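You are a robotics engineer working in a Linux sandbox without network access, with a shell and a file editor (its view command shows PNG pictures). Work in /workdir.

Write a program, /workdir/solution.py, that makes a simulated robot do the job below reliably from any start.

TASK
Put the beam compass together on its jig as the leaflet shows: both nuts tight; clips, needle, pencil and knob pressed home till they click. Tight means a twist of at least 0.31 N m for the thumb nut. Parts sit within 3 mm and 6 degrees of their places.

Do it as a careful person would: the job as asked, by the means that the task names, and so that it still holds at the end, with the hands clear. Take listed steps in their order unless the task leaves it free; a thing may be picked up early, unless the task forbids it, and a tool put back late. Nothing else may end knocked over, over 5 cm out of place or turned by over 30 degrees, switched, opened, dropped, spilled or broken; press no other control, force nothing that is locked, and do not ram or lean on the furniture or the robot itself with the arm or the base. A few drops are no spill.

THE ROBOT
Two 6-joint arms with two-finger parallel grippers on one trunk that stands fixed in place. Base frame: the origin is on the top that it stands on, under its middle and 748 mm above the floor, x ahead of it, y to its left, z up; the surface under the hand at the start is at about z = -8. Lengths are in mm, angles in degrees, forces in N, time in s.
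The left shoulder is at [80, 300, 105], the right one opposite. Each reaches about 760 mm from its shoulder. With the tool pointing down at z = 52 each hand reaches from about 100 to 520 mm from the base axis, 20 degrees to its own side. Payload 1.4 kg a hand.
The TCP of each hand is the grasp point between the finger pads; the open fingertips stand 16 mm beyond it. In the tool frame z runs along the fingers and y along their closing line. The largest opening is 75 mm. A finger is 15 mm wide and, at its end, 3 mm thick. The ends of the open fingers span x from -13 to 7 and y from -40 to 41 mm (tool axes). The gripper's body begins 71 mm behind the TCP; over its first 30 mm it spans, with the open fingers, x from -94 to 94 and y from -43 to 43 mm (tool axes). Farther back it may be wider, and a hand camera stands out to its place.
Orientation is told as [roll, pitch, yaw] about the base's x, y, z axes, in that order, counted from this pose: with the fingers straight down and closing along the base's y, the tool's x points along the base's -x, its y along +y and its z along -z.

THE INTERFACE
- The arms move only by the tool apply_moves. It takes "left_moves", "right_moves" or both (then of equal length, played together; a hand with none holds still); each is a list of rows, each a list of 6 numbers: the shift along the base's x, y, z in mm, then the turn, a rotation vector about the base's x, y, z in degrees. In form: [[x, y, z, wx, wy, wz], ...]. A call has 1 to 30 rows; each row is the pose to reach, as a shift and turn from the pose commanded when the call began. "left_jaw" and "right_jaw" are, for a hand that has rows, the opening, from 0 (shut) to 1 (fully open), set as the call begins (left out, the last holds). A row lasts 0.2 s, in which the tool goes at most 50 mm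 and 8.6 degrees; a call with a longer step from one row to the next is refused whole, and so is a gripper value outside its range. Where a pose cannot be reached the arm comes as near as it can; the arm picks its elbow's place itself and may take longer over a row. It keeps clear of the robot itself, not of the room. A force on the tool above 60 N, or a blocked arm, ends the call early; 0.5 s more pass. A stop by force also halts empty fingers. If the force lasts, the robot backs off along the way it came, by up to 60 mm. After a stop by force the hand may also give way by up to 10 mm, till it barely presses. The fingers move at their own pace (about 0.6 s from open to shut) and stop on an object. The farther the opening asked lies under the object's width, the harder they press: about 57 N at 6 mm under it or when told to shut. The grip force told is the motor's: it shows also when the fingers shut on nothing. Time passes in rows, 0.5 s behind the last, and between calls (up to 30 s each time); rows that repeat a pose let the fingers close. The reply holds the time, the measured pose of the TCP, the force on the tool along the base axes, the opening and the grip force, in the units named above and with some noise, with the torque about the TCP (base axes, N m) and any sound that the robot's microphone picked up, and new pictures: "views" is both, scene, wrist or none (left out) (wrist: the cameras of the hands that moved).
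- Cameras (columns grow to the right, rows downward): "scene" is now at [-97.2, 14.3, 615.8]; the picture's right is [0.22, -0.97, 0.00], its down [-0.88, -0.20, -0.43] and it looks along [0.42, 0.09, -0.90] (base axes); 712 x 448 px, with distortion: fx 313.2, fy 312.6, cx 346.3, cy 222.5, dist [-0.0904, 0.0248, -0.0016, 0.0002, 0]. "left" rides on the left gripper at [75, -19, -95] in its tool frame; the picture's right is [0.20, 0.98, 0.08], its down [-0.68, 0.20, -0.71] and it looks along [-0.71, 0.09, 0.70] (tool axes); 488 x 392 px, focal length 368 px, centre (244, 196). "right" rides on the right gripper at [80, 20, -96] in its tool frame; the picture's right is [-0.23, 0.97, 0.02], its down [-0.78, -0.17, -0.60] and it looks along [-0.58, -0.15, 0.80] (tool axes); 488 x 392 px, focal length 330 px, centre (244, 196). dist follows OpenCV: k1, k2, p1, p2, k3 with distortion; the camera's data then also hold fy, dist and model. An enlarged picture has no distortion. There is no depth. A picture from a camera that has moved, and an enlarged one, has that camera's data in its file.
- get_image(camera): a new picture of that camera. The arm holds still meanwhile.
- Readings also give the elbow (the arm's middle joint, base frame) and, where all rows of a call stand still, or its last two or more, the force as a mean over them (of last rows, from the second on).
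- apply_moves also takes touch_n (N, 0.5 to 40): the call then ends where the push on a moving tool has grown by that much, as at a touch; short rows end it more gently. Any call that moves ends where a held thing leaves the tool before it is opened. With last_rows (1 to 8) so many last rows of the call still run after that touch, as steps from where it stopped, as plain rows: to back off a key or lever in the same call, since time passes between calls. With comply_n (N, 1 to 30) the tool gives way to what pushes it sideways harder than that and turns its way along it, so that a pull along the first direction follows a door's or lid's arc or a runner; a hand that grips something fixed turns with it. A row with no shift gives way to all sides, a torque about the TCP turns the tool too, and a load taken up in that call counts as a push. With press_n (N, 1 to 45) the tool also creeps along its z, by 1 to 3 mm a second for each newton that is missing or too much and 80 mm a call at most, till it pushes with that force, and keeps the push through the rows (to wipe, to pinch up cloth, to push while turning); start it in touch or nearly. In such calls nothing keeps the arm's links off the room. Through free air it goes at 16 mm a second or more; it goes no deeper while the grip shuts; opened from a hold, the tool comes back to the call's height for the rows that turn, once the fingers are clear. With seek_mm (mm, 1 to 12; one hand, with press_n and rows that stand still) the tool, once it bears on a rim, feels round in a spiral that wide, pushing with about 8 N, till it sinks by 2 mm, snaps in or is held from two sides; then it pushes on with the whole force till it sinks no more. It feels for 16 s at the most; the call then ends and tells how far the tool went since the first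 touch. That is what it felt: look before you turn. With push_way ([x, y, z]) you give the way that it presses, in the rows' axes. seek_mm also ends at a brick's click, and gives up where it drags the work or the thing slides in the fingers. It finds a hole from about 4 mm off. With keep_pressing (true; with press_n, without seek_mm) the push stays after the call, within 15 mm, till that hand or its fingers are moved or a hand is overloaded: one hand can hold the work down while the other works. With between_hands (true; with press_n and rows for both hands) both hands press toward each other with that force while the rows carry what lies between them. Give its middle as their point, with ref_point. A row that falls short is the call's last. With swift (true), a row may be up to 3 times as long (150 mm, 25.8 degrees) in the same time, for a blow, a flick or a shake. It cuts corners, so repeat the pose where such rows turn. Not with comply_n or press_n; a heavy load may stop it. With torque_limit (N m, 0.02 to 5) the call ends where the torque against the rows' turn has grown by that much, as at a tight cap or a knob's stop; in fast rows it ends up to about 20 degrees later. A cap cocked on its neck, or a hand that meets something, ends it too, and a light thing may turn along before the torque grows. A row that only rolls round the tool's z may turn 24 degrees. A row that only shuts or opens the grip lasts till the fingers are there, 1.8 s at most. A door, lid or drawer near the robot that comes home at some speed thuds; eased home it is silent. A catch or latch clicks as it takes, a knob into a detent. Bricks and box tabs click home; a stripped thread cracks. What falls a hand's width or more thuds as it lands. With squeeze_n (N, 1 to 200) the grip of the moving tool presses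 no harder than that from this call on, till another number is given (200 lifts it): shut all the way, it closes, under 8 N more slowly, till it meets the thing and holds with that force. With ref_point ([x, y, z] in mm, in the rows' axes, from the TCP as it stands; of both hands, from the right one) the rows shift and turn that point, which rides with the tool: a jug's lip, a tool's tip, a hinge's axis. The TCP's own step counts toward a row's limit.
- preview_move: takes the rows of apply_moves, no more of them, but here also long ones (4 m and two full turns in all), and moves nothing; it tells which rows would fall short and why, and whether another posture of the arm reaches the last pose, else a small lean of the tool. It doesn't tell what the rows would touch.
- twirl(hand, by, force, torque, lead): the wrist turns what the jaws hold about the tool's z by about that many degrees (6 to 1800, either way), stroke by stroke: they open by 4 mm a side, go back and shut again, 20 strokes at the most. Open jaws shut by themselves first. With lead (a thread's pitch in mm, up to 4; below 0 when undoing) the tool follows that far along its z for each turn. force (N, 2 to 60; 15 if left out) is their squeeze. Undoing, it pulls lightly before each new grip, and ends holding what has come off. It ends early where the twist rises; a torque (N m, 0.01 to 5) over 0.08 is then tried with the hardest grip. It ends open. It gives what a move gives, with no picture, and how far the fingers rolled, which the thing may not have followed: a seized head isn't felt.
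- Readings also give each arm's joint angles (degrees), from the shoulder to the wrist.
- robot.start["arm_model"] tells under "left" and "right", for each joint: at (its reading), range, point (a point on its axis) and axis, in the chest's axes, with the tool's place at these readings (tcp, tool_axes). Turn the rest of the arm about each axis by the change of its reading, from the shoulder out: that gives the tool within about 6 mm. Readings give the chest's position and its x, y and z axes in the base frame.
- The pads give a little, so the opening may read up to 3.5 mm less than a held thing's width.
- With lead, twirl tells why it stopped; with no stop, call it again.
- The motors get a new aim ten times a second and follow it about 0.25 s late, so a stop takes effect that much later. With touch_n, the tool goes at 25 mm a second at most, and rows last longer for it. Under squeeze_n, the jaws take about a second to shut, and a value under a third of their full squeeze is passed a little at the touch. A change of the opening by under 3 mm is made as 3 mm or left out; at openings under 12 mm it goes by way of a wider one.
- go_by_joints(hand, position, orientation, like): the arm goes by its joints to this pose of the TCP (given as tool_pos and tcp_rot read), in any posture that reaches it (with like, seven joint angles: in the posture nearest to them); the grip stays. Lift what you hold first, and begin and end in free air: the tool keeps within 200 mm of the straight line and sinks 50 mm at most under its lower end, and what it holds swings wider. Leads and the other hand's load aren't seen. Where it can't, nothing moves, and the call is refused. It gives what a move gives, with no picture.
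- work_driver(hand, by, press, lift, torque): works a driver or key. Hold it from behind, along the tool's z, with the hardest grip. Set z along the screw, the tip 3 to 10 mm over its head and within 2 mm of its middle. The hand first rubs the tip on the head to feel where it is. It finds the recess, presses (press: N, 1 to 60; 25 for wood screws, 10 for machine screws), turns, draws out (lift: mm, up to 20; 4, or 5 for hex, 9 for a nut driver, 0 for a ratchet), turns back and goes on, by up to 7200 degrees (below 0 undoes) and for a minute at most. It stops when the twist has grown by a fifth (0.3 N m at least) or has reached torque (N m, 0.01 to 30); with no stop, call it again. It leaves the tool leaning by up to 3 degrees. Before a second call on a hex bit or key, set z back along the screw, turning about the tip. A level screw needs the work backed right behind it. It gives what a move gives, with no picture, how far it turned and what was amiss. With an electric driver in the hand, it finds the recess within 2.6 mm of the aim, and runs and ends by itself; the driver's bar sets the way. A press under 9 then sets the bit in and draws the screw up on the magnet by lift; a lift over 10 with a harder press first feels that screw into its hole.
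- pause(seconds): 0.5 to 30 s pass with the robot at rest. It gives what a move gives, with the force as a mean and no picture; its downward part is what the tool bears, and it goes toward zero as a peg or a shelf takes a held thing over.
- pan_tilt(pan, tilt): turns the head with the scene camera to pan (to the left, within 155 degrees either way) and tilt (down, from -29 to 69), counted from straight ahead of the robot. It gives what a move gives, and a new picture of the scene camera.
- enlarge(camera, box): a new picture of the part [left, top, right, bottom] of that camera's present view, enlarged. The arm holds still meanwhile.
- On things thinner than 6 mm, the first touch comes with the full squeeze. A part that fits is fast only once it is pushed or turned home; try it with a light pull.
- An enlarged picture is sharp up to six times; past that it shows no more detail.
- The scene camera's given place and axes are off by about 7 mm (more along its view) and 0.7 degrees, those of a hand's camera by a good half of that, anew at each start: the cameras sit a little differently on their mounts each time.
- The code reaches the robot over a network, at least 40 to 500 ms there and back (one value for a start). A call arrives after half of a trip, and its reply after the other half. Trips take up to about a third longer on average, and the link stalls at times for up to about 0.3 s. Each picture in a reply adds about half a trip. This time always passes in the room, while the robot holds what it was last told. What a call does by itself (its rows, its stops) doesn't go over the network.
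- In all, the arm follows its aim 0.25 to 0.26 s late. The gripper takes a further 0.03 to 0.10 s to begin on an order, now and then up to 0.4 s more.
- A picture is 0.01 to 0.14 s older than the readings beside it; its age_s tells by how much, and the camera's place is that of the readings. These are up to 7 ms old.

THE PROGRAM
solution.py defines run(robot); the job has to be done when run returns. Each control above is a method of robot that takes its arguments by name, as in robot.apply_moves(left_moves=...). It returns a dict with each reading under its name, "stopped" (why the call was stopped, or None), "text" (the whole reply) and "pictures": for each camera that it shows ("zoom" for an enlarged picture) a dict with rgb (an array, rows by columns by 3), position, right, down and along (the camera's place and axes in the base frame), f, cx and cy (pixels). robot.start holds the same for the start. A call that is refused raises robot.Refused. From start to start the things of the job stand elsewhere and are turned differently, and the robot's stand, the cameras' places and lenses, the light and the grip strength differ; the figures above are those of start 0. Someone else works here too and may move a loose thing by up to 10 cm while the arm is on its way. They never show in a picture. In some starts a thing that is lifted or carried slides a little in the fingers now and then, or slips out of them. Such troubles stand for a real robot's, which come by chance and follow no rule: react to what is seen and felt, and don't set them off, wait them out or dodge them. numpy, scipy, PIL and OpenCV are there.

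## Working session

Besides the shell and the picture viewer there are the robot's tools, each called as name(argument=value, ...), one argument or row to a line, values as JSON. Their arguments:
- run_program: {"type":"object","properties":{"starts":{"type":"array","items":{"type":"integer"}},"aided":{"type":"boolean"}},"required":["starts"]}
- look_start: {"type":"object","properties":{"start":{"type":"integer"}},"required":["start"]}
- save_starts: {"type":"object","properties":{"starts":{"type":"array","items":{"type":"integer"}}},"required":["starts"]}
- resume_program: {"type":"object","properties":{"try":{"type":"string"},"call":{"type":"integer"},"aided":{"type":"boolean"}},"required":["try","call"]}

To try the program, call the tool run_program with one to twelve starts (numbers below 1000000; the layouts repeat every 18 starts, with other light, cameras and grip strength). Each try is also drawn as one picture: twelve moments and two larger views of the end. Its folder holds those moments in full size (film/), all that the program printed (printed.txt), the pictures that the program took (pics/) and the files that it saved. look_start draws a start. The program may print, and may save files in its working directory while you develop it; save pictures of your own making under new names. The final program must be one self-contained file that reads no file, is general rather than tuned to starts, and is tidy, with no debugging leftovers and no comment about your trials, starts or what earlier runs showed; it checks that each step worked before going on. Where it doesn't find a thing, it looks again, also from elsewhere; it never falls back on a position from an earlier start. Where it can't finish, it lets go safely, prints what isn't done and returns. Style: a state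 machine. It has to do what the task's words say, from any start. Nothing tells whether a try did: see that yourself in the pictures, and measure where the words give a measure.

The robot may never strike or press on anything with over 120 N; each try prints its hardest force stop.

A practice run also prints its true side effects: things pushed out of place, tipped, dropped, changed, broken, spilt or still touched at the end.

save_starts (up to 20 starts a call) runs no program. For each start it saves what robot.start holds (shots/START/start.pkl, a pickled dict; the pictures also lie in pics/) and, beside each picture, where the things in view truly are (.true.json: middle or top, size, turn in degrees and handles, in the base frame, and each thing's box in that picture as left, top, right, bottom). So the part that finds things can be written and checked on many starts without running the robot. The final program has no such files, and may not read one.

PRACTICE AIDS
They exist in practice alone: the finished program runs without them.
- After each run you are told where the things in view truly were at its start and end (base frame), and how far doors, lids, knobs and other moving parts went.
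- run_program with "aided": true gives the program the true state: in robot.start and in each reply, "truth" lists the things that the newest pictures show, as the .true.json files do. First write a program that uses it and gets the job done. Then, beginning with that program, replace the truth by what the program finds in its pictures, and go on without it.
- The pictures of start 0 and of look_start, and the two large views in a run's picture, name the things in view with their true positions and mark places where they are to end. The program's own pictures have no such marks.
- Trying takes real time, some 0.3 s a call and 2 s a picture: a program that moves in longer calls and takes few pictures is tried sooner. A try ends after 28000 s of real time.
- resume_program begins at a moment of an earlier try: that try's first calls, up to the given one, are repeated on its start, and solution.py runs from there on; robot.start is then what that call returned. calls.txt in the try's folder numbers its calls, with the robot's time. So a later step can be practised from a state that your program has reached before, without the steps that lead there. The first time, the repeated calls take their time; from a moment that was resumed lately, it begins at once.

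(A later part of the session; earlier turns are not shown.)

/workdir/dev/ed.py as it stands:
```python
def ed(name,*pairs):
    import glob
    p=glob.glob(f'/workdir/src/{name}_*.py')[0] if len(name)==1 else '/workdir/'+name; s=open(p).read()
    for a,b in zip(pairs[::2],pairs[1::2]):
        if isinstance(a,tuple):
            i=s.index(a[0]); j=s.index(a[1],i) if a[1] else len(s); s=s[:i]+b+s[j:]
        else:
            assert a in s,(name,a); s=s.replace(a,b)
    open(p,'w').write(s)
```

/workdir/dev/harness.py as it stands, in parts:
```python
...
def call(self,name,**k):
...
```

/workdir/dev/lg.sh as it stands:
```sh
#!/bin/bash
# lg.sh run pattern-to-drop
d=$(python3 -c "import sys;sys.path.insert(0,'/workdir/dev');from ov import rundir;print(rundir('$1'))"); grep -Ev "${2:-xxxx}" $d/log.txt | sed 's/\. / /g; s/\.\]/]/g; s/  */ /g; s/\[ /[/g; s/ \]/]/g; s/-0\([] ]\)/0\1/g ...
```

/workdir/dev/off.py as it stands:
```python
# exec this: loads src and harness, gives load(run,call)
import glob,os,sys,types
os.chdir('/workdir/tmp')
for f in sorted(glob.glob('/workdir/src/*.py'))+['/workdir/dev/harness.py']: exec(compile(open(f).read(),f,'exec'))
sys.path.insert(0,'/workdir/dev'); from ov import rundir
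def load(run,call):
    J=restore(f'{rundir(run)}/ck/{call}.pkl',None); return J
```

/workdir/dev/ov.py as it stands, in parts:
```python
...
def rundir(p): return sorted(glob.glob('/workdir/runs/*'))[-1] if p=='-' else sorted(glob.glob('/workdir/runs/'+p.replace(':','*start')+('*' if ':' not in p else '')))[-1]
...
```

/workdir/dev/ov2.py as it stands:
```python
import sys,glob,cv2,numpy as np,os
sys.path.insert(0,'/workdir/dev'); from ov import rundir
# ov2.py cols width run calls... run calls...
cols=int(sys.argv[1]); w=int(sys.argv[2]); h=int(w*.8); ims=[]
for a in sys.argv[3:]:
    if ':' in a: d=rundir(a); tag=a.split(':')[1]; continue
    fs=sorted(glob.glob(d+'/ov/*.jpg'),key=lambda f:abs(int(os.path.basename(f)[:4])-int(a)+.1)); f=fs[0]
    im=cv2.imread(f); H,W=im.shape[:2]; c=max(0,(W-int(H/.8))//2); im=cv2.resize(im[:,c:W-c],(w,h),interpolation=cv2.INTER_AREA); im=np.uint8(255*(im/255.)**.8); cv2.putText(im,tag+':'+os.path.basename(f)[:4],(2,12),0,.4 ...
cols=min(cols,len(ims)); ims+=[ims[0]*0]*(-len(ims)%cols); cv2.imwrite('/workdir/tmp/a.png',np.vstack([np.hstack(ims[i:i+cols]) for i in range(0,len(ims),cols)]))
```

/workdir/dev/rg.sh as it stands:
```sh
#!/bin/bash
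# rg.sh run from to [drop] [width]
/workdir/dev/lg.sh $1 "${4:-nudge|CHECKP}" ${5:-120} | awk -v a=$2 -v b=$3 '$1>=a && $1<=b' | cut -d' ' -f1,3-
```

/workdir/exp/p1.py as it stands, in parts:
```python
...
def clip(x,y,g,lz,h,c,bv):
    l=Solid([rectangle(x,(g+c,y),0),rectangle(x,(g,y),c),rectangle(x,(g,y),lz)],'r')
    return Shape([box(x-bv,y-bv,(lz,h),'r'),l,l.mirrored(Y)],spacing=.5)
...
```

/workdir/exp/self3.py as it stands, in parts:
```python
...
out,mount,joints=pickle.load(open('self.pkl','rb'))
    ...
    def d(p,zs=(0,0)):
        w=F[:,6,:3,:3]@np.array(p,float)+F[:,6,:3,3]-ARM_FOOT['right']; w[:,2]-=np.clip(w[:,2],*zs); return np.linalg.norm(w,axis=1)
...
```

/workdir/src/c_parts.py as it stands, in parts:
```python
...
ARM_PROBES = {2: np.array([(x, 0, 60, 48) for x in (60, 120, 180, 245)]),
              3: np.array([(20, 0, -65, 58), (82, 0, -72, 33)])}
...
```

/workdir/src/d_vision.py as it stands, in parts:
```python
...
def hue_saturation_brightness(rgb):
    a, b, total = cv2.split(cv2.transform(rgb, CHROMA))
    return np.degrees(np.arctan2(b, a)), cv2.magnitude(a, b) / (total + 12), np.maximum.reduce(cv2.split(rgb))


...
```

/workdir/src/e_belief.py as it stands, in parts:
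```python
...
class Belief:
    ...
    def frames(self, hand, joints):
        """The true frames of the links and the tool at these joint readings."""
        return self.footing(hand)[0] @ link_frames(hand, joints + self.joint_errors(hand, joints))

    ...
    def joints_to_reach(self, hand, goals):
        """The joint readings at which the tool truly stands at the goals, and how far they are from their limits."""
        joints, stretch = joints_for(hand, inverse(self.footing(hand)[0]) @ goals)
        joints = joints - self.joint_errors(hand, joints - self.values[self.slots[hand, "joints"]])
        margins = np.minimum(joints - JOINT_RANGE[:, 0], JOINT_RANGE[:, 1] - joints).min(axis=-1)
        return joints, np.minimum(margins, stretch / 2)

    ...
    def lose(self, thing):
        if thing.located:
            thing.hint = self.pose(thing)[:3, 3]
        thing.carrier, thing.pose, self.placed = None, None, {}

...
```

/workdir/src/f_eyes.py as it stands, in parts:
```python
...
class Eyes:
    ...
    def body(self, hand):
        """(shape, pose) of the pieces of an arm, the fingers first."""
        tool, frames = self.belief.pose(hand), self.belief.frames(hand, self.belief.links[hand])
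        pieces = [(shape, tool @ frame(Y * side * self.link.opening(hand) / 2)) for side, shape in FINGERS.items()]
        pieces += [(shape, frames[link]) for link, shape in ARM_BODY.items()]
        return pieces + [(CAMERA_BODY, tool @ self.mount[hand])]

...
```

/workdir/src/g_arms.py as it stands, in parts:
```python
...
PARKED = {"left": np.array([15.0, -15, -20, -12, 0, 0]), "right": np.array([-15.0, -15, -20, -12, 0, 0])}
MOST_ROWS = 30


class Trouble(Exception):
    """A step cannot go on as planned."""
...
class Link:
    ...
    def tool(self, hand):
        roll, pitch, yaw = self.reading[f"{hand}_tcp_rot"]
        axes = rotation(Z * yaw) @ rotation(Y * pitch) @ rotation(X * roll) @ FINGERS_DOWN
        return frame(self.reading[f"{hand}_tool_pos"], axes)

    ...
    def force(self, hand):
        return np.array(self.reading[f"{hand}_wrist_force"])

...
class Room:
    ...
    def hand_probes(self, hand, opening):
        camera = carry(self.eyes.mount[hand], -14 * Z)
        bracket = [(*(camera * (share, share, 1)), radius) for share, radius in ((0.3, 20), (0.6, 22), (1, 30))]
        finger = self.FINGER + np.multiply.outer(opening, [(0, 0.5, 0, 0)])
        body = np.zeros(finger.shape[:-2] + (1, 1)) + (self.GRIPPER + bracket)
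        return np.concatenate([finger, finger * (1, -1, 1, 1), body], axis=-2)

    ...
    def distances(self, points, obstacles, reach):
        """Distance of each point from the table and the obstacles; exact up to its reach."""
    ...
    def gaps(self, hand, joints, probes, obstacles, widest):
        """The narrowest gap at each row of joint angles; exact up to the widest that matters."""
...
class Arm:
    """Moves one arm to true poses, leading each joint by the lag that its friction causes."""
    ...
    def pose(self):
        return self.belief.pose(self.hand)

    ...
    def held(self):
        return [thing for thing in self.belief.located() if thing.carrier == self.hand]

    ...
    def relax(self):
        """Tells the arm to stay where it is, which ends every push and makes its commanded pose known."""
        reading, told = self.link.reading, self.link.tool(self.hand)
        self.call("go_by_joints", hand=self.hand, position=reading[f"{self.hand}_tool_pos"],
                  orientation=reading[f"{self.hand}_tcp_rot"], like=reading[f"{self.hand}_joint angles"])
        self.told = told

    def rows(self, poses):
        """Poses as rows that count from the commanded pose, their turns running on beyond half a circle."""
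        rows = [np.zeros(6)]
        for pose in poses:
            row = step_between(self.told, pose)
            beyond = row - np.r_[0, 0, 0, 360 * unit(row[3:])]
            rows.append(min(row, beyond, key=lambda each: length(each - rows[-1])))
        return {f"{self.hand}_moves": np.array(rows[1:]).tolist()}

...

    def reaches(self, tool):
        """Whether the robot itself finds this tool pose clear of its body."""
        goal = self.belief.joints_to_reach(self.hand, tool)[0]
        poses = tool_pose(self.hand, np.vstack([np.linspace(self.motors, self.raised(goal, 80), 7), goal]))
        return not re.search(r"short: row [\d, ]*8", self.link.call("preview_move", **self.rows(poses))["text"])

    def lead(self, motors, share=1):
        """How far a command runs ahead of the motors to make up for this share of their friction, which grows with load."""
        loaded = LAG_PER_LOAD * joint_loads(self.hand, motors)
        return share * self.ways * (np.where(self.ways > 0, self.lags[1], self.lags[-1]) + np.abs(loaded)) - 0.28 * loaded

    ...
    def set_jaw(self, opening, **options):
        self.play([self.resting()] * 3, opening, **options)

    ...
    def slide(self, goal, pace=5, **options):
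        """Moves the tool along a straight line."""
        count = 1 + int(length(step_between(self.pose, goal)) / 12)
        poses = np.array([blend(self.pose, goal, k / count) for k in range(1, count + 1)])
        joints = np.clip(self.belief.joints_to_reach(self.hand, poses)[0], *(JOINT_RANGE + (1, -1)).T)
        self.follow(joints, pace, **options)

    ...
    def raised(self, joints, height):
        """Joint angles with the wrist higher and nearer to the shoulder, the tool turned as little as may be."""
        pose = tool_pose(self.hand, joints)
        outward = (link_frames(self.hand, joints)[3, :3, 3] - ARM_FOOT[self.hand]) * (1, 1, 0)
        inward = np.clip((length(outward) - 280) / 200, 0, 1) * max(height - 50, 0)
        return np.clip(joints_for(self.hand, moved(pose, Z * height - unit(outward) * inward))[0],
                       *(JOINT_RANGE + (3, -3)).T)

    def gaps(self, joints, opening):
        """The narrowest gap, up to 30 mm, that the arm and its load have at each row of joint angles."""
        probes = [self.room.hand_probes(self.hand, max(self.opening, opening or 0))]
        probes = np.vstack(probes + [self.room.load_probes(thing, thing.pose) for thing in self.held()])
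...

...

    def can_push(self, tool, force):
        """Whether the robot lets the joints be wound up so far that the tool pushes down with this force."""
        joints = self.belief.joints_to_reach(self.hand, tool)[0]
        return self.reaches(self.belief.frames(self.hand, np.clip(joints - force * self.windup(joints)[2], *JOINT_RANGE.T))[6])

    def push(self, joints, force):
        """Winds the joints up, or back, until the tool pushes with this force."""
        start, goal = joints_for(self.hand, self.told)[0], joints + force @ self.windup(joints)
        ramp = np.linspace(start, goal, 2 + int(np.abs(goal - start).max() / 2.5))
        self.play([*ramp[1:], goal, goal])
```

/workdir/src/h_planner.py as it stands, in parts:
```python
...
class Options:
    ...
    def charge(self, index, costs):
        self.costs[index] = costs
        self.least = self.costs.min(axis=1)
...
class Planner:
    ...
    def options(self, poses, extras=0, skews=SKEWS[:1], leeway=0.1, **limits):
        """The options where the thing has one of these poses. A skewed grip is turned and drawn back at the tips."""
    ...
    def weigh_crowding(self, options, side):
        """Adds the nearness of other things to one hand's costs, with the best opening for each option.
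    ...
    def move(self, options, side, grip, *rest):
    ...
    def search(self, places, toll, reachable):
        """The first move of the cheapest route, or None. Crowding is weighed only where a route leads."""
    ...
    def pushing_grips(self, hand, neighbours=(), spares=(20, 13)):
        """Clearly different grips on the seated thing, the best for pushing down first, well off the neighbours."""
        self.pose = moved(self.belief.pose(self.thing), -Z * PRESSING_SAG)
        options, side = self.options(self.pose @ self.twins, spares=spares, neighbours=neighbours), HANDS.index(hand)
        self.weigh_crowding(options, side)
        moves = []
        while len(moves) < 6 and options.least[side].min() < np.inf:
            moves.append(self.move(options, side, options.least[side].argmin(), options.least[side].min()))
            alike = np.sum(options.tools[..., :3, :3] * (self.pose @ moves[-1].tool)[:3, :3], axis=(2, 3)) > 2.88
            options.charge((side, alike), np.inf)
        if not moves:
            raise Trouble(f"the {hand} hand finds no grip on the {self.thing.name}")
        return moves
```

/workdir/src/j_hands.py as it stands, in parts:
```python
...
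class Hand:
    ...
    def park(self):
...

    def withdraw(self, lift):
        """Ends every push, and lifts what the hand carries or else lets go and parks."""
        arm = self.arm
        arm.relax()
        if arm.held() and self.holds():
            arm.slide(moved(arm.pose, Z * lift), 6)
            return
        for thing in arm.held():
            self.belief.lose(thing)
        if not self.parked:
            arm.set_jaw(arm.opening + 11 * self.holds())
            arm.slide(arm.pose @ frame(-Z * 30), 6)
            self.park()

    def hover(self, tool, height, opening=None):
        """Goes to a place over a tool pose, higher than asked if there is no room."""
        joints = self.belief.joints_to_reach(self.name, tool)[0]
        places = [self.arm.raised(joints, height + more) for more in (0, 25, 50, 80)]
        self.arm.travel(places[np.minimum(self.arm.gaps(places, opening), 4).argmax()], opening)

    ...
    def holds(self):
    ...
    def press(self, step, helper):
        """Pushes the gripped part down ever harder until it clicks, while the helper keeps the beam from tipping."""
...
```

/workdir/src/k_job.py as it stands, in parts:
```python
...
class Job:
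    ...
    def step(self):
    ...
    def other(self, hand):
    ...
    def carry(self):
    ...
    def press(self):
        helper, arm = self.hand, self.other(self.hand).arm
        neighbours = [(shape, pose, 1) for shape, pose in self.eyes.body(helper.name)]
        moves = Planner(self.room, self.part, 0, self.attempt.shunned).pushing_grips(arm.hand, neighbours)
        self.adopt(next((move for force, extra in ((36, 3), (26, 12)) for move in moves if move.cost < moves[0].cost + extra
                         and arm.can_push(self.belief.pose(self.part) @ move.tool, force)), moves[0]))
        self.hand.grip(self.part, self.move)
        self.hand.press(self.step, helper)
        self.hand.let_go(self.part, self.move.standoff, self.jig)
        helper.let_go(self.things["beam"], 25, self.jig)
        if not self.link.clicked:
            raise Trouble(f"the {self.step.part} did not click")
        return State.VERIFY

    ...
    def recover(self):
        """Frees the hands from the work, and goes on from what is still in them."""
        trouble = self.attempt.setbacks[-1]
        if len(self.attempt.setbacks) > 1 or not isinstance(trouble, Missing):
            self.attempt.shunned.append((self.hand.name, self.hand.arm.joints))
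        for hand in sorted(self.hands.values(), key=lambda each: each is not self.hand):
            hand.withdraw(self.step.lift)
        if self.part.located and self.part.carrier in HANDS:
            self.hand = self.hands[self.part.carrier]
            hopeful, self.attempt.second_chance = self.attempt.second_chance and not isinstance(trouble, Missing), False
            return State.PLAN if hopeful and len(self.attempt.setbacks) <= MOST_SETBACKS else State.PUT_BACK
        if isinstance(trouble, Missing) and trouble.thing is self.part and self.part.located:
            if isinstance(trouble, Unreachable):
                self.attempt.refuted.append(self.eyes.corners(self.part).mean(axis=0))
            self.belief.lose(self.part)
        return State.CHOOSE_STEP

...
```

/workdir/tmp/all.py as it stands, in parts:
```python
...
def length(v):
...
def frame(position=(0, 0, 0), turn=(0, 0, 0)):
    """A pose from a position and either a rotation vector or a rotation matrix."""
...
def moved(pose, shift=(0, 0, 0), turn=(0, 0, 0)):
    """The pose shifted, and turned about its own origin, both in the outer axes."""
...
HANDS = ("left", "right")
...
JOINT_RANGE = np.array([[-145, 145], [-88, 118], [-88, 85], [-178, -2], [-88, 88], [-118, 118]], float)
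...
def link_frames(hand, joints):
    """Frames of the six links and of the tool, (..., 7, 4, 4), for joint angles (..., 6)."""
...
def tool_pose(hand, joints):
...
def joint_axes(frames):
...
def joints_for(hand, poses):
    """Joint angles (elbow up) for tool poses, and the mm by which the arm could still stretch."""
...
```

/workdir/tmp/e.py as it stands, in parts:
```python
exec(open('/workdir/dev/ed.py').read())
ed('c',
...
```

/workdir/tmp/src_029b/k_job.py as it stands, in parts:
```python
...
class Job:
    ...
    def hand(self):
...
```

```bash
cd /workdir && cat > exp/t.py <<'E'
exec(open('/workdir/dev/off.py').read())
J=load('040:145',1094); B=J.belief
for h in HANDS:
    F=link_frames(h,B.links[h]); print(h,B.links[h].round(),F[[2,3,4,6],:3,3].round().tolist(),'cam',(F[6]@J.eyes.mount[h])[:3,3].round(),'x',F[6,:3,0].round(1),'z',F[6,:3,2].round(1),'true tip',B.pose(h)[:3,3].round())
arm=J.hands['right'].arm; print(arm.gaps([arm.joints],50))
F=B.frames('right',arm.joints)
for k,(sh,p) in enumerate(J.eyes.body('left')):
    print(k,[(l,int(d.argmin()),int(d.min())) for l,balls in {6:J.room.hand_probes('right',50),**ARM_PROBES}.items() for d in [J.room.distances(carry(F[l],balls[:,:3]),[(sh,p,1)],300)-balls[:,3]]])
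J=load('040:145',1089); B=J.belief
class Stop(Exception): pass
def follow(self,c,*a,**k):
    c=[self.joints,*c]; print(np.round(c)); print(tool_pose('right',np.array(c))[:,:3,3].round(), self.gaps(c,50)); raise Stop
Arm.follow=follow; Arm.relax=lambda s:None; Arm.reaches=lambda s,t:True; checkpoint=lambda *a:None
try: J.press()
except Stop: print(J.move.cost)
E
python3 exp/t.py; sed -n 1,30p exp/self3.py
```

```text
left [  -2.   10.   11.  -17.  -30. -104.] [[125.0, 298.0, 365.0], [375.0, 290.0, 333.0], [370.0, 290.0, 259.0], [369.0, 244.0, 94.0]] cam [377. 368. 134.] x [ 0.2  0.8 -0.5] z [-0.1 -0.5 -0.9] true tip [367. 248.  85.]
right [ 73.  45. -70.  -6. -29.  98.] [[119.0, -103.0, 292.0], [176.0, 86.0, 450.0], [187.0, 122.0, 387.0], [320.0, 154.0, 282.0]] cam [326.  76. 382.] x [ 0.8 -0.4  0.5] z [ 0.6  0.3 -0.8] true tip [325. 147. 262.]
[91.68]
0 [(6, 153, 79), (2, 3, 267), (3, 0, 194)]
1 [(6, 153, 81), (2, 3, 281), (3, 0, 211)]
2 [(6, 319, 72), (2, 3, 134), (3, 1, 54)]
3 [(6, 291, 60), (2, 3, 127), (3, 1, 40)]
4 [(6, 169, 80), (2, 3, 203), (3, 1, 127)]
5 [(6, 153, 59), (2, 3, 243), (3, 0, 169)]
6 [(6, 161, 223), (2, 0, 324), (3, 0, 343)]
[[-15. -15. -21. -11.   0.   0.]
 [ 78.  49. -76.  -5. -30. 103.]]
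[[ 314. -368.  355.]
 [ 285.  188.  281.]] [335.13  21.48]
4.169655515234532
exec(open('/workdir/dev/off.py').read())
out,mount,joints=pickle.load(open('self.pkl','rb'))
for h in HANDS:
    R=[(link_frames(h,q),'every' not in t,'other arm' in t) for hh,q,t in out if hh==h]; y=np.array([r[1] for r in R]); F=np.array([r[0] for r in R])
    def d(p,zs=(0,0)):
        w=F[:,6,:3,:3]@np.array(p,float)+F[:,6,:3,3]-ARM_FOOT['right']; w[:,2]-=np.clip(w[:,2],*zs); return np.linalg.norm(w,axis=1)
    cam=d((80,0,-120),(-100,300)); ok=cam>85
    if h=='left': ok&=np.array([MAST.clearance(carry(f[2],ARM_PROBES[2][:,:3])).min()>45 and MAST.clearance(carry(f[6],np.array([[-44,0,-130.]])))[0]>60 for f in F])
    res=[]
    for p in itertools.product((-52,-44,-36),(0,),(-100,-85,-70,-55,-40)):
        for top in(-60,-40,-20,0,40,200):
            f=d(p,(-100,top))[ok]; res.append(min((np.sum((f<t)!=y[ok]),t,p,top) for t in range(110,160)))
    print(h,ok.sum(),y[ok].sum(),sorted(res)[:3])
    f=d((-44,0,-70),(-100,0)); print([(a,int(np.sum(y&ok&(f//5*5==a))),int(np.sum(ok&(f//5*5==a)))) for a in range(115,175,5)])
    o2=f>150; print('cam',[(a,int(np.sum(y&o2&(cam//10*10==a))),int(np.sum(o2&(cam//10*10==a)))) for a in range(40,120,10)])
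```

```bash
cd /workdir && python3 - <<'E'
exec(open('/workdir/dev/ed.py').read())
ed('g','MOST_ROWS = 30\n','MOST_ROWS = 30\nMOST_WINDUP = 24.5  # degrees; a joint that trails its command by much more counts as blocked\n',
('''        reading, told = self.link.reading''','''    def rows('''),
'''        reading, told = self.link.reading, self.link.tool(self.hand)
        try:
            self.call("go_by_joints", hand=self.hand, position=reading[f"{self.hand}_tool_pos"],
                      orientation=reading[f"{self.hand}_tcp_rot"], like=reading[f"{self.hand}_joint angles"])
        except Trouble:
            if length(self.link.force(self.hand)) > 12:
                return
        self.told = told

''',
('''    def reaches(self''','''    def lead('''),
'''    def reaches(self, *tools):
        """Whether the robot itself finds up to three tool poses clear of its body and its other arm."""
        goals = np.clip(self.belief.joints_to_reach(self.hand, np.array(tools))[0], *JOINT_RANGE.T)
        poses = tool_pose(self.hand, np.vstack([np.linspace(self.motors, self.raised(goals[0], 80), 7), goals]))
        return not re.search(r"short: row [\\d, ]*(8|9|10)", self.link.call("preview_move", **self.rows(poses))["text"])

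''',
('''    def can_push(self''','''        ramp = np.linspace'''),
'''    def wound(self, joints, force):
        """The command that pushes with a force, which is slanted where the wrist cannot be wound up so far."""
        windup = self.windup(joints)
        wrist = force @ windup[:, 3:5]
        slant = np.linalg.lstsq(windup[:2, 3:5].T, np.clip(wrist, -MOST_WINDUP, MOST_WINDUP) - wrist, rcond=0.1)[0]
        return joints + np.clip((force + np.r_[np.clip(slant, -15, 15), 0]) @ windup, -MOST_WINDUP, MOST_WINDUP)

    def can_push(self, tool, standoff, force):
        """Whether the robot lets the tool come to a pose and push down there with this force."""
        wound, back = self.wound(self.belief.joints_to_reach(self.hand, tool)[0], -force * Z), tool @ frame(-Z * standoff)
        return self.reaches(moved(back, 45 * Z), back, self.belief.frames(self.hand, wound)[6])

    def push(self, joints, force):
        """Winds the joints up, or back, until the tool pushes with this force."""
        start, goal = joints_for(self.hand, self.told)[0], self.wound(joints, force)
''')
ed('h','''        self.weigh_crowding(options, side)
        moves = []
''','''        frames = link_frames(hand, self.belief.joints_to_reach(hand, options.tools)[0])
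        levers = np.cross(joint_axes(frames), frames[..., 6:, :3, 3] - frames[..., :6, :3, 3])[..., 3:5, 2]
        options.charge(side, options.costs[side] + np.sum((levers / 85) ** 4, axis=-1))
        self.weigh_crowding(options, side)
        moves = []
''')
ed('j',('''    def withdraw(self''','''    def hover('''),
'''    def withdraw(self, lift):
        """Ends every push, and lifts what the hand carries or else lets go and parks. False where that fails."""
        arm = self.arm
        try:
            arm.relax()
            if arm.held() and self.holds():
                arm.slide(moved(arm.pose, Z * lift), 6)
                return True
            for thing in arm.held():
                self.belief.lose(thing)
            if not self.parked:
                arm.set_jaw(arm.opening + 11 * self.holds())
                arm.slide(arm.pose @ frame(-Z * 30), 6)
                self.park()
        except Trouble:
            return False
        return True

''')
ed('k','''        for hand in sorted(self.hands.values(), key=lambda each: each is not self.hand):
            hand.withdraw(self.step.lift)
''','''        for hand in [each for each in (self.hand, self.other(self.hand)) if not each.withdraw(self.step.lift)]:
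            if not hand.withdraw(self.step.lift):
                raise Trouble(f"the {hand.name} hand does not come free")
''','''arm.can_push(self.belief.pose(self.part) @ move.tool, force)''','''arm.can_push(self.belief.pose(self.part) @ move.tool, move.standoff, force)''')
E
dev/rg.sh 040:136 1619 1690 'nudge|CHECKP|preview|exam scene' 150 | head -50
```

```text
1619 see scene jig True [0.78 e0.84 b0.87 c0.82 sh0.22 su1] d 0.0mm 0.0deg
1619 see scene pencil head True [0.82 e0.83 b0.84 c0.99 sh0.39 su1] d 0.1mm 0.2deg
1619 see scene nut 2 True [0.76 e0.81 b0.85 c0.85 sh0.77 su0] d 0.4mm 0.5deg
1619 tipped [-0.2 0 0.2 0.2 0.1 0]
1620 see scene jig True [0.79 e0.84 b0.89 c0.86 sh0.64 su0] d 0.0mm 0.0deg
1621 see scene knob True [0.82 e0.84 b0.85 c0.99 sh0.85 su7] d 3.7mm 0.9deg
1628 see right jig True [0.78 e0.80 b0.81 c0.94 sh0.17 su2] d 0.1mm 0.1deg
1628 see right pencil head None d 0.0mm 0.0deg
1628 see right pad 2 None d 0.0mm 0.0deg
1628 see right clip 2 True [0.83 e0.84 b0.84 c0.99 sh0.47 su5] d 0.7mm 0.7deg
1628 see right beam True [0.64 e0.77 b0.82 c0.56 sh0.10 su0] [0.63 e0.77 b0.81 c0.55 sh0.10 su0] d 0.4mm 0.2deg
1629 exam right knob 0.61 [397 -34 -2] up [-0.1 1 0.2]
1629 see right knob True [0.60 e0.71 b0.84 c0.62 sh1.00 su0] [0.60 e0.71 b0.84 c0.62 sh1.00 su0] d 2.9mm 1.6deg
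1629 exam settle knob [-0.7 -0.5 0.7]
1629 PLAN knob right insert cost 10.2 open 42 lean 27/53 cpu 9.4
1633 PLAN knob right insert cost 10.5 open 42 lean 27/53 cpu 5.4
1636 see right jig True [0.80 e0.82 b0.83 c0.92 sh0.17 su0] d 0.2mm 0.0deg
1636 see right pencil head None d 0.0mm 0.0deg
1636 see right pad 2 None d 0.0mm 0.0deg
1636 see right clip 2 True [0.82 e0.83 b0.83 c0.99 sh0.47 su1] d 0.3mm 0.2deg
1636 see right beam True [0.66 e0.80 b0.85 c0.56 sh0.10 su0] d 0.0mm 0.0deg
1637 see right knob True [0.51 e0.63 b0.78 c0.52 sh1.00 su0] [0.52 e0.63 b0.80 c0.50 sh1.00 su0] d 0.1mm 0.2deg
1639 see right knob False [0.33 e0.49 b0.80 c0.18 sh1.00 su0] [0.33 e0.49 b0.81 c0.18 sh1.00 su0] d 0.0mm 0.0deg
1640 see right knob False [0.32 e0.47 b0.78 c0.17 sh1.00 su0] [0.32 e0.47 b0.78 c0.17 sh1.00 su0] d 0.0mm 0.0deg
1640 TROUBLE take the knob is not where it should be
1646 see scene jig True [0.77 e0.82 b0.88 c0.87 sh0.64 su0] d 0.0mm 0.0deg
1647 see scene beam board True [0.79 e0.79 b0.79 c1.00 sh1.00 su1] d 0.3mm 0.0deg
1648 see scene head board True [0.97 e0.97 b0.97 c1.00 sh0.81 su1] d 0.1mm 0.0deg
1653 see scene knob True [0.84 e0.84 b0.84 c1.00 sh0.84 su1] d 6.7mm 1.6deg
1658 see left jig True [0.83 e0.86 b0.86 c1.00 sh0.14 su10] d 3.0mm 0.4deg
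1658 see left pencil head None d 0.0mm 0.0deg
1659 exam left knob 0.63 [396 -33 -2] up [0 1 0.2]
1659 see left knob True [0.64 e0.71 b0.77 c0.76 sh1.00 su0] [0.64 e0.71 b0.77 c0.76 sh1.00 su0] d 2.9mm 0.5deg
1659 exam settle knob [-0.5 -0.6 0.8]
1659 PLAN knob left insert cost 22.3 open 42 lean 19/60 cpu 5.7
1663 PLAN knob left insert cost 9.4 open 42 lean 19/60 cpu 5.6
1666 see left jig True [0.85 e0.87 b0.87 c1.00 sh0.16 su7] d 1.3mm 0.2deg
1666 see left pencil head None d 0.0mm 0.0deg
1666 see left pad 2 None d 0.0mm 0.0deg
1666 see left clip 2 True [0.89 e0.90 b0.90 c0.98 sh0.35 su0] d 0.1mm 0.1deg
1666 see left beam True [0.70 e0.86 b0.91 c0.57 sh0.10 su2] d 0.3mm 0.2deg
1667 see left knob True [0.67 e0.73 b0.78 c0.79 sh1.00 su0] d 0.1mm 0.4deg
1669 see left knob False [0.49 e0.58 b0.70 c0.60 sh1.00 su0] [0.49 e0.59 b0.72 c0.59 sh1.00 su0] d 0.0mm 0.0deg
1670 see left knob True [0.52 e0.62 b0.76 c0.58 sh1.00 su0] [0.51 e0.61 b0.74 c0.58 sh1.00 su0] d 0.5mm 2.4deg
1670 miss [-0.55 -2.55 -5.16 -1.51 -0.12 1] F [2 -1.3 -0.5]
1672 see left knob True [0.56 e0.66 b0.76 c0.65 sh1.00 su1] [0.57 e0.66 b0.75 c0.66 sh1.00 su0] d 0.5mm 0.1deg
1672 miss [0.99 0.15 2.81 -1.45 -0.58 0.27] F [1.2 -3 1.5]
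1674 see left knob True [0.58 e0.66 b0.76 c0.67 sh1.00 su0] [0.58 e0.66 b0.76 c0.69 sh1.00 su0] d 0.3mm 0.1deg
1674 miss [0.68 0.61 2.14 -1 -0.67 0.04] F [-3.9 5.2 -1.5]
1676 see left knob True [0.58 e0.67 b0.77 c0.66 sh1.00 su0] [0.58 e0.67 b0.78 c0.67 sh1.00 su0] d 0.1mm 0.0deg
```

```bash
cd /workdir && dev/lg.sh 040:139 'nudge' 150 | grep -B2 'TROUBLE take.*not where' | grep see;  dev/lg.sh 040:143 'nudge' 150 | grep -B2 'TROUBLE take.*not where' | grep see; dev/lg.sh 040:144 'nudge' 150 | grep -B2 'TROUBLE take.*not where' | grep see; grep -n -A42 "^PAINTS" src/*.py | cut -d- -f3-; python3 dev/ov2.py 5 300 040:136 1621 1629 1637 1639 1669
```

```text
1499 2383s see left knob False [0.46 e0.58 b0.73 c0.55 sh1.00 su4] [0.49 e0.60 b0.74 c0.55 sh1.00 su0] d 0.0mm 0.0deg
1500 2383s see left knob False [0.49 e0.60 b0.75 c0.55 sh1.00 su1] [0.48 e0.59 b0.74 c0.54 sh1.00 su0] d 0.0mm 0.0deg
1545 2469s see left knob False [0.44 e0.55 b0.68 c0.51 sh1.00 su1] [0.44 e0.55 b0.68 c0.52 sh1.00 su0] d 0.0mm 0.0deg
1546 2469s see left knob False [0.44 e0.54 b0.68 c0.51 sh1.00 su0] [0.44 e0.54 b0.67 c0.51 sh1.00 su0] d 0.0mm 0.0deg
993 1804s see right clip 2 False [0.00 e0.01 b0.03 c0.00 sh1.00 su0] [0.00 e0.01 b0.04 c0.00 sh1.00 su0] d 0.0mm 0.0deg
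994 1804s see right clip 2 False [0.00 e0.01 b0.03 c0.00 sh1.00 su0] [0.00 e0.01 b0.03 c0.00 sh1.00 su0] d 0.0mm 0.0deg
1031 1865s see right clip 2 False [0.48 e0.57 b0.65 c0.64 sh1.00 su2] [0.49 e0.56 b0.63 c0.70 sh1.00 su0] d 0.0mm 0.0deg
1032 1865s see right clip 2 False [0.49 e0.55 b0.62 c0.72 sh1.00 su0] [0.48 e0.54 b0.61 c0.72 sh1.00 su0] d 0.0mm 0.0deg
678 1223s see left clip 1 False [0.36 e0.41 b0.42 c0.92 sh1.00 su9] [0.44 e0.48 b0.48 c0.97 sh1.00 su12] d 0.0mm 0.0deg
679 1223s see left clip 1 False [0.42 e0.51 b0.52 c0.84 sh1.00 su20] [0.51 e0.54 b0.54 c0.98 sh1.00 su8] d 0.0mm 0.0deg
734 1304s see left clip 1 False [0.24 e0.25 b0.26 c0.96 sh1.00 su4] [0.37 e0.42 b0.43 c0.95 sh1.00 su15] d 0.0mm 0.0deg
735 1304s see left clip 1 False [0.38 e0.42 b0.42 c0.95 sh1.00 su9] [0.41 e0.43 b0.43 c0.95 sh1.00 su5] d 0.0mm 0.0deg
src/d_vision.py:5:PAINTS = {  # ranges of hue, saturation and brightness
    "red": ((-14, 10), (0.30, 1), (40, 999)),
    "orange": ((12, 32), (0.37, 1), (50, 999)),
    "blue": ((-142, -115), (0.18, 1), (15, 999)),
    "purple": ((-108, -75), (0.09, 0.3), (40, 999)),
    "brass": ((27, 50), (0.25, 0.55), (40, 999)),
    "brown": ((3, 26), (0.14, 0.36), (40, 150)),
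    "walnut": ((8, 29), (0.18, 0.38), (50, 170)),
    "pine": ((20, 42), (0.10, 0.3), (90, 999)),
    "steel": ((-180, 180), (0, 0.07), (75, 999)),
    "mirror": ((-180, 180), (0, 0.3), (40, 999)),
    "black": ((-180, 180), (0, 0.1), (0, 58)),
    "paper": ((-180, 180), (0, 0.08), (140, 999)),
}
OPPONENT = np.float32([[0.33, 0.33, 0.33], [1, -1, 0], [-0.4, -0.4, 0.8]])
CHROMA = np.float32([[1, -0.5, -0.5], [0, 0.866, -0.866], [1, 1, 1]])
DIRECTIONS = 8


def hue_saturation_brightness(rgb):
    a, b, total = cv2.split(cv2.transform(rgb, CHROMA))
    return np.degrees(np.arctan2(b, a)), cv2.magnitude(a, b) / (total + 12), np.maximum.reduce(cv2.split(rgb))


def likeness(colours, paint, glossy):
    """From 0 to 1: how well hue, saturation and brightness suit a paint, which gloss may wash out."""
    ranges, result = np.float32(PAINTS[paint]), 1
    if glossy:
        ranges = ranges * np.float32([[1, 1], [0.5, 1.2], [0.7, 1.5]]) + np.float32([[-14, 5], [0, 0.02], [0, 0]])
    for value, (low, high), ramp in zip(colours, ranges, (7, 0.06, 25)):
        result = result * np.clip(1 - np.maximum(low - value, value - high) / ramp, 0, 1)
    return result


class Picture:
    """A picture without distortion, balanced to the camera's white."""

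    def __init__(self, camera, data, white, mount):
        self.camera, self.rgb, self.white = camera, data["rgb"], np.float32(white)
        self.mount, self.glossy = mount, camera in HANDS
        self.focal, self.centre = data["f"], np.array([data["cx"], data["cy"]]) - 0.5
        self.size = np.array(self.rgb.shape[1::-1])
```

View /workdir/tmp/a.png

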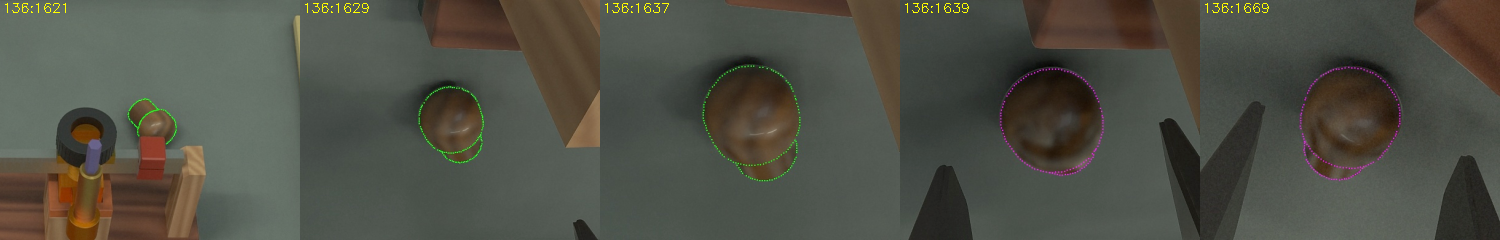

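```bash
cd /workdir && python3 - <<'E'
exec(open('/workdir/dev/off.py').read())
for r,ck,cam,ns in (('040:136',1619,'right',(1629,1637,1639)),('040:136',1619,'left',(1669,)),('040:139',1500,'left',(1499,1545))):
    J=load(r,ck); w=J.eyes.white[cam]
    for n in ns:
        im=cv2.imread(f'{rundir(r)}/ov/{n}.jpg')[...,::-1]; h,W=im.shape[:2]
        m=((im[...,1]>200)&(im[...,0]<90))|((im[...,0]>170)&(im[...,2]>170)&(im[...,1]<90)); ys,xs=np.nonzero(m); M=np.zeros((h,W),np.uint8); cv2.fillConvexPoly(M,cv2.convexHull(np.c_[xs,ys]),1)
        ring=cv2.erode(M,np.ones((15,15)))&~cv2.erode(M,np.ones((45,45)))
        H,S,V=hue_saturation_brightness(cv2.blur(np.float32(im)/w,(3,3))); k=ring>0
        print(r,n,w,*[np.percentile(a[k],[10,50,90]).round(2) for a in (H,S,V)])
E
sed -n '/^class Outline/,/^def search/p' src/d_vision.py; python3 dev/ov2.py 5 300 040:143 1029 1031 040:144 672 674 676 678 728 730 732 734
```

```text
040:136 1629 [1.03 1.   0.97] [26.65 30.91 39.5 ] [0.14 0.17 0.25] [36.37 55.79 77.16]
040:136 1637 [1.03 1.   0.97] [26.8  30.89 37.82] [0.13 0.18 0.25] [33.78 54.49 71.76]
040:136 1639 [1.03 1.   0.97] [26.67 31.95 43.66] [0.08 0.18 0.24] [16.94 35.5  49.32]
040:136 1669 [0.99 1.01 1.  ] [21.28 27.63 32.37] [0.13 0.21 0.28] [31.5  49.96 65.94]
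040:139 1499 [1.01 0.99 0.99] [-21.74  16.8   21.19] [0.03 0.17 0.27] [31.28 42.85 92.84]
040:139 1545 [1.01 0.99 0.99] [-32.35  17.66  21.91] [0.03 0.17 0.28] [ 30.4   42.96 111.63]
class Outline:
    """The edge points of a shape that a picture should show, with their outward normals in the picture."""

    def __init__(self, picture, shape, pose, screens, most):
        index, contour = shape.edges_facing(inverse(pose)[:3, 3])
        points = carry(pose, shape.points[index])
        inside = np.all(np.abs(picture.project(points) - picture.size / 2) < picture.size / 2 - 4, axis=1)
        inside = np.flatnonzero(inside & (points[:, 2] > 25))
        lengths = np.linalg.norm(np.cross(shape.tangents[index[inside]] @ pose[:3, :3].T, unit(points[inside])), axis=1)
        evenly = inside[np.diff(np.round(np.cumsum(lengths)), prepend=0) > 0]
        chosen = tried = thinned(evenly, 2 * most)
        chosen = chosen[~shape.hides(inverse(pose)[:3, 3], shape.points[index[chosen]])]
        unscreened = len(chosen)
        for screen, seen_from, grown in screens:
            chosen = chosen[~screen.hides(seen_from[:3, 3], carry(seen_from, points[chosen]), grown)]
        self.share = len(inside) / max(len(index), 1) * len(chosen) / max(unscreened, 1)
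        self.extent = len(chosen) * len(evenly) / max(len(tried), 1) * shape.spacing
        chosen = thinned(chosen, most)
        index, self.contour, self.points = index[chosen], contour[chosen], points[chosen]
        self.pixels, self.paints = picture.project(self.points), shape.paints[index]
        along, outward = (picture.project(self.points + 0.1 * way @ pose[:3, :3].T) - self.pixels
                          for way in (shape.tangents[index], shape.face_a[index] + shape.face_b[index]))
        self.normals = unit(along[:, ::-1] * (-1, 1))
        self.normals[np.sum(self.normals * outward, axis=1) < 0] *= -1

    def __len__(self):
        return len(self.points)

    def steps_across(self, picture, reach):
        """Offsets and weights of the colour steps across each edge, and how well the colour inside each suits."""
        step = max(1.0, round(reach / 5) / 2)
        offsets = np.arange(-math.ceil(reach / step) - 3, math.ceil(reach / step) + 4) * step
        line = self.pixels[:, None] + offsets[:, None] * self.normals[:, None]
        aside = 1.5 * step * (self.normals[:, ::-1] * (1, -1))[:, None]
        rows = [cv2.remap(picture.blurred(step), np.float32(line + k * aside), None, cv2.INTER_LINEAR,
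                          borderMode=cv2.BORDER_REPLICATE) for k in (-1, 0, 1)]
        mean = sum(rows) / 3
        colours, suits = np.array(hue_saturation_brightness(mean)), np.zeros(mean.shape[:2])
        for paint in set(self.paints):
            suits[self.paints == paint] = likeness(colours[:, self.paints == paint], paint, picture.glossy)
        profile = cv2.transform(mean, OPPONENT)
        change = np.linalg.norm(profile[:, 3:-1] - profile[:, 1:-3], axis=2)
        sideways = np.linalg.norm(cv2.transform(rows[2] - rows[0], OPPONENT), axis=2)[:, 3:-3] / 1.5
        before, here, after = change[:, :-2], change[:, 1:-1], change[:, 2:]
        exact = np.clip((before - after) / np.minimum(2 * (before - 2 * here + after), -1e-6), -0.5, 0.5)
        energy = np.maximum(here ** 2 - 2 * sideways ** 2, 0) / (profile[:, 3:-3, 0] + 30) ** 2
        weights = ((here > before) & (here >= after)) * energy / (energy + 0.08 ** 2)
        return offsets[3:-3] + step * exact, weights, suits[:, :-6]


@dataclass
class Sighting:
    """A shape's pose before the camera, what the picture tells about it, and how well it bears it out."""
    pose: np.ndarray
    information: np.ndarray
    pull: np.ndarray
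    edges: float
    bare_edges: float
    ends: float
    colour: float
    share: float
    surprise: float

    @property
    def score(self):
        """Under glare the colours fail, and only a very good fit of the bare edges counts."""
        glared = 0.65 * self.bare_edges * min(self.colour / 0.35, 1)
        return max(self.edges * (0.6 + 0.4 * self.colour), glared) - 0.003 * self.surprise


def grain(picture, shape, pose):
    """The size, in pixels, of the cells in which a shape is searched."""
    millimetres = np.clip(shape.radius / 14, 1.1, 2.5 if shape.radius < 200 else 5)
    return max(1.5, round(2 * millimetres * picture.focal / max(carry(pose, shape.middle)[2], shape.radius, 60)) / 2)


def slid(picture, pose, doubt, anchor, pixel):
    """The likeliest pose, given the doubt about it, that puts the anchor point on the pixel."""
    for _ in range(2):
        point = carry(pose, anchor)
        slopes = picture.slopes(np.array([point, point]), np.eye(2), pose[:3, 3])
        step = doubt @ slopes.T @ np.linalg.solve(slopes @ doubt @ slopes.T, pixel - picture.project(point))
        pose = moved(pose, step[:3], step[3:])
    return pose


def search(picture, shape, poses, doubt, reach, screens=(), taken=()):
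```

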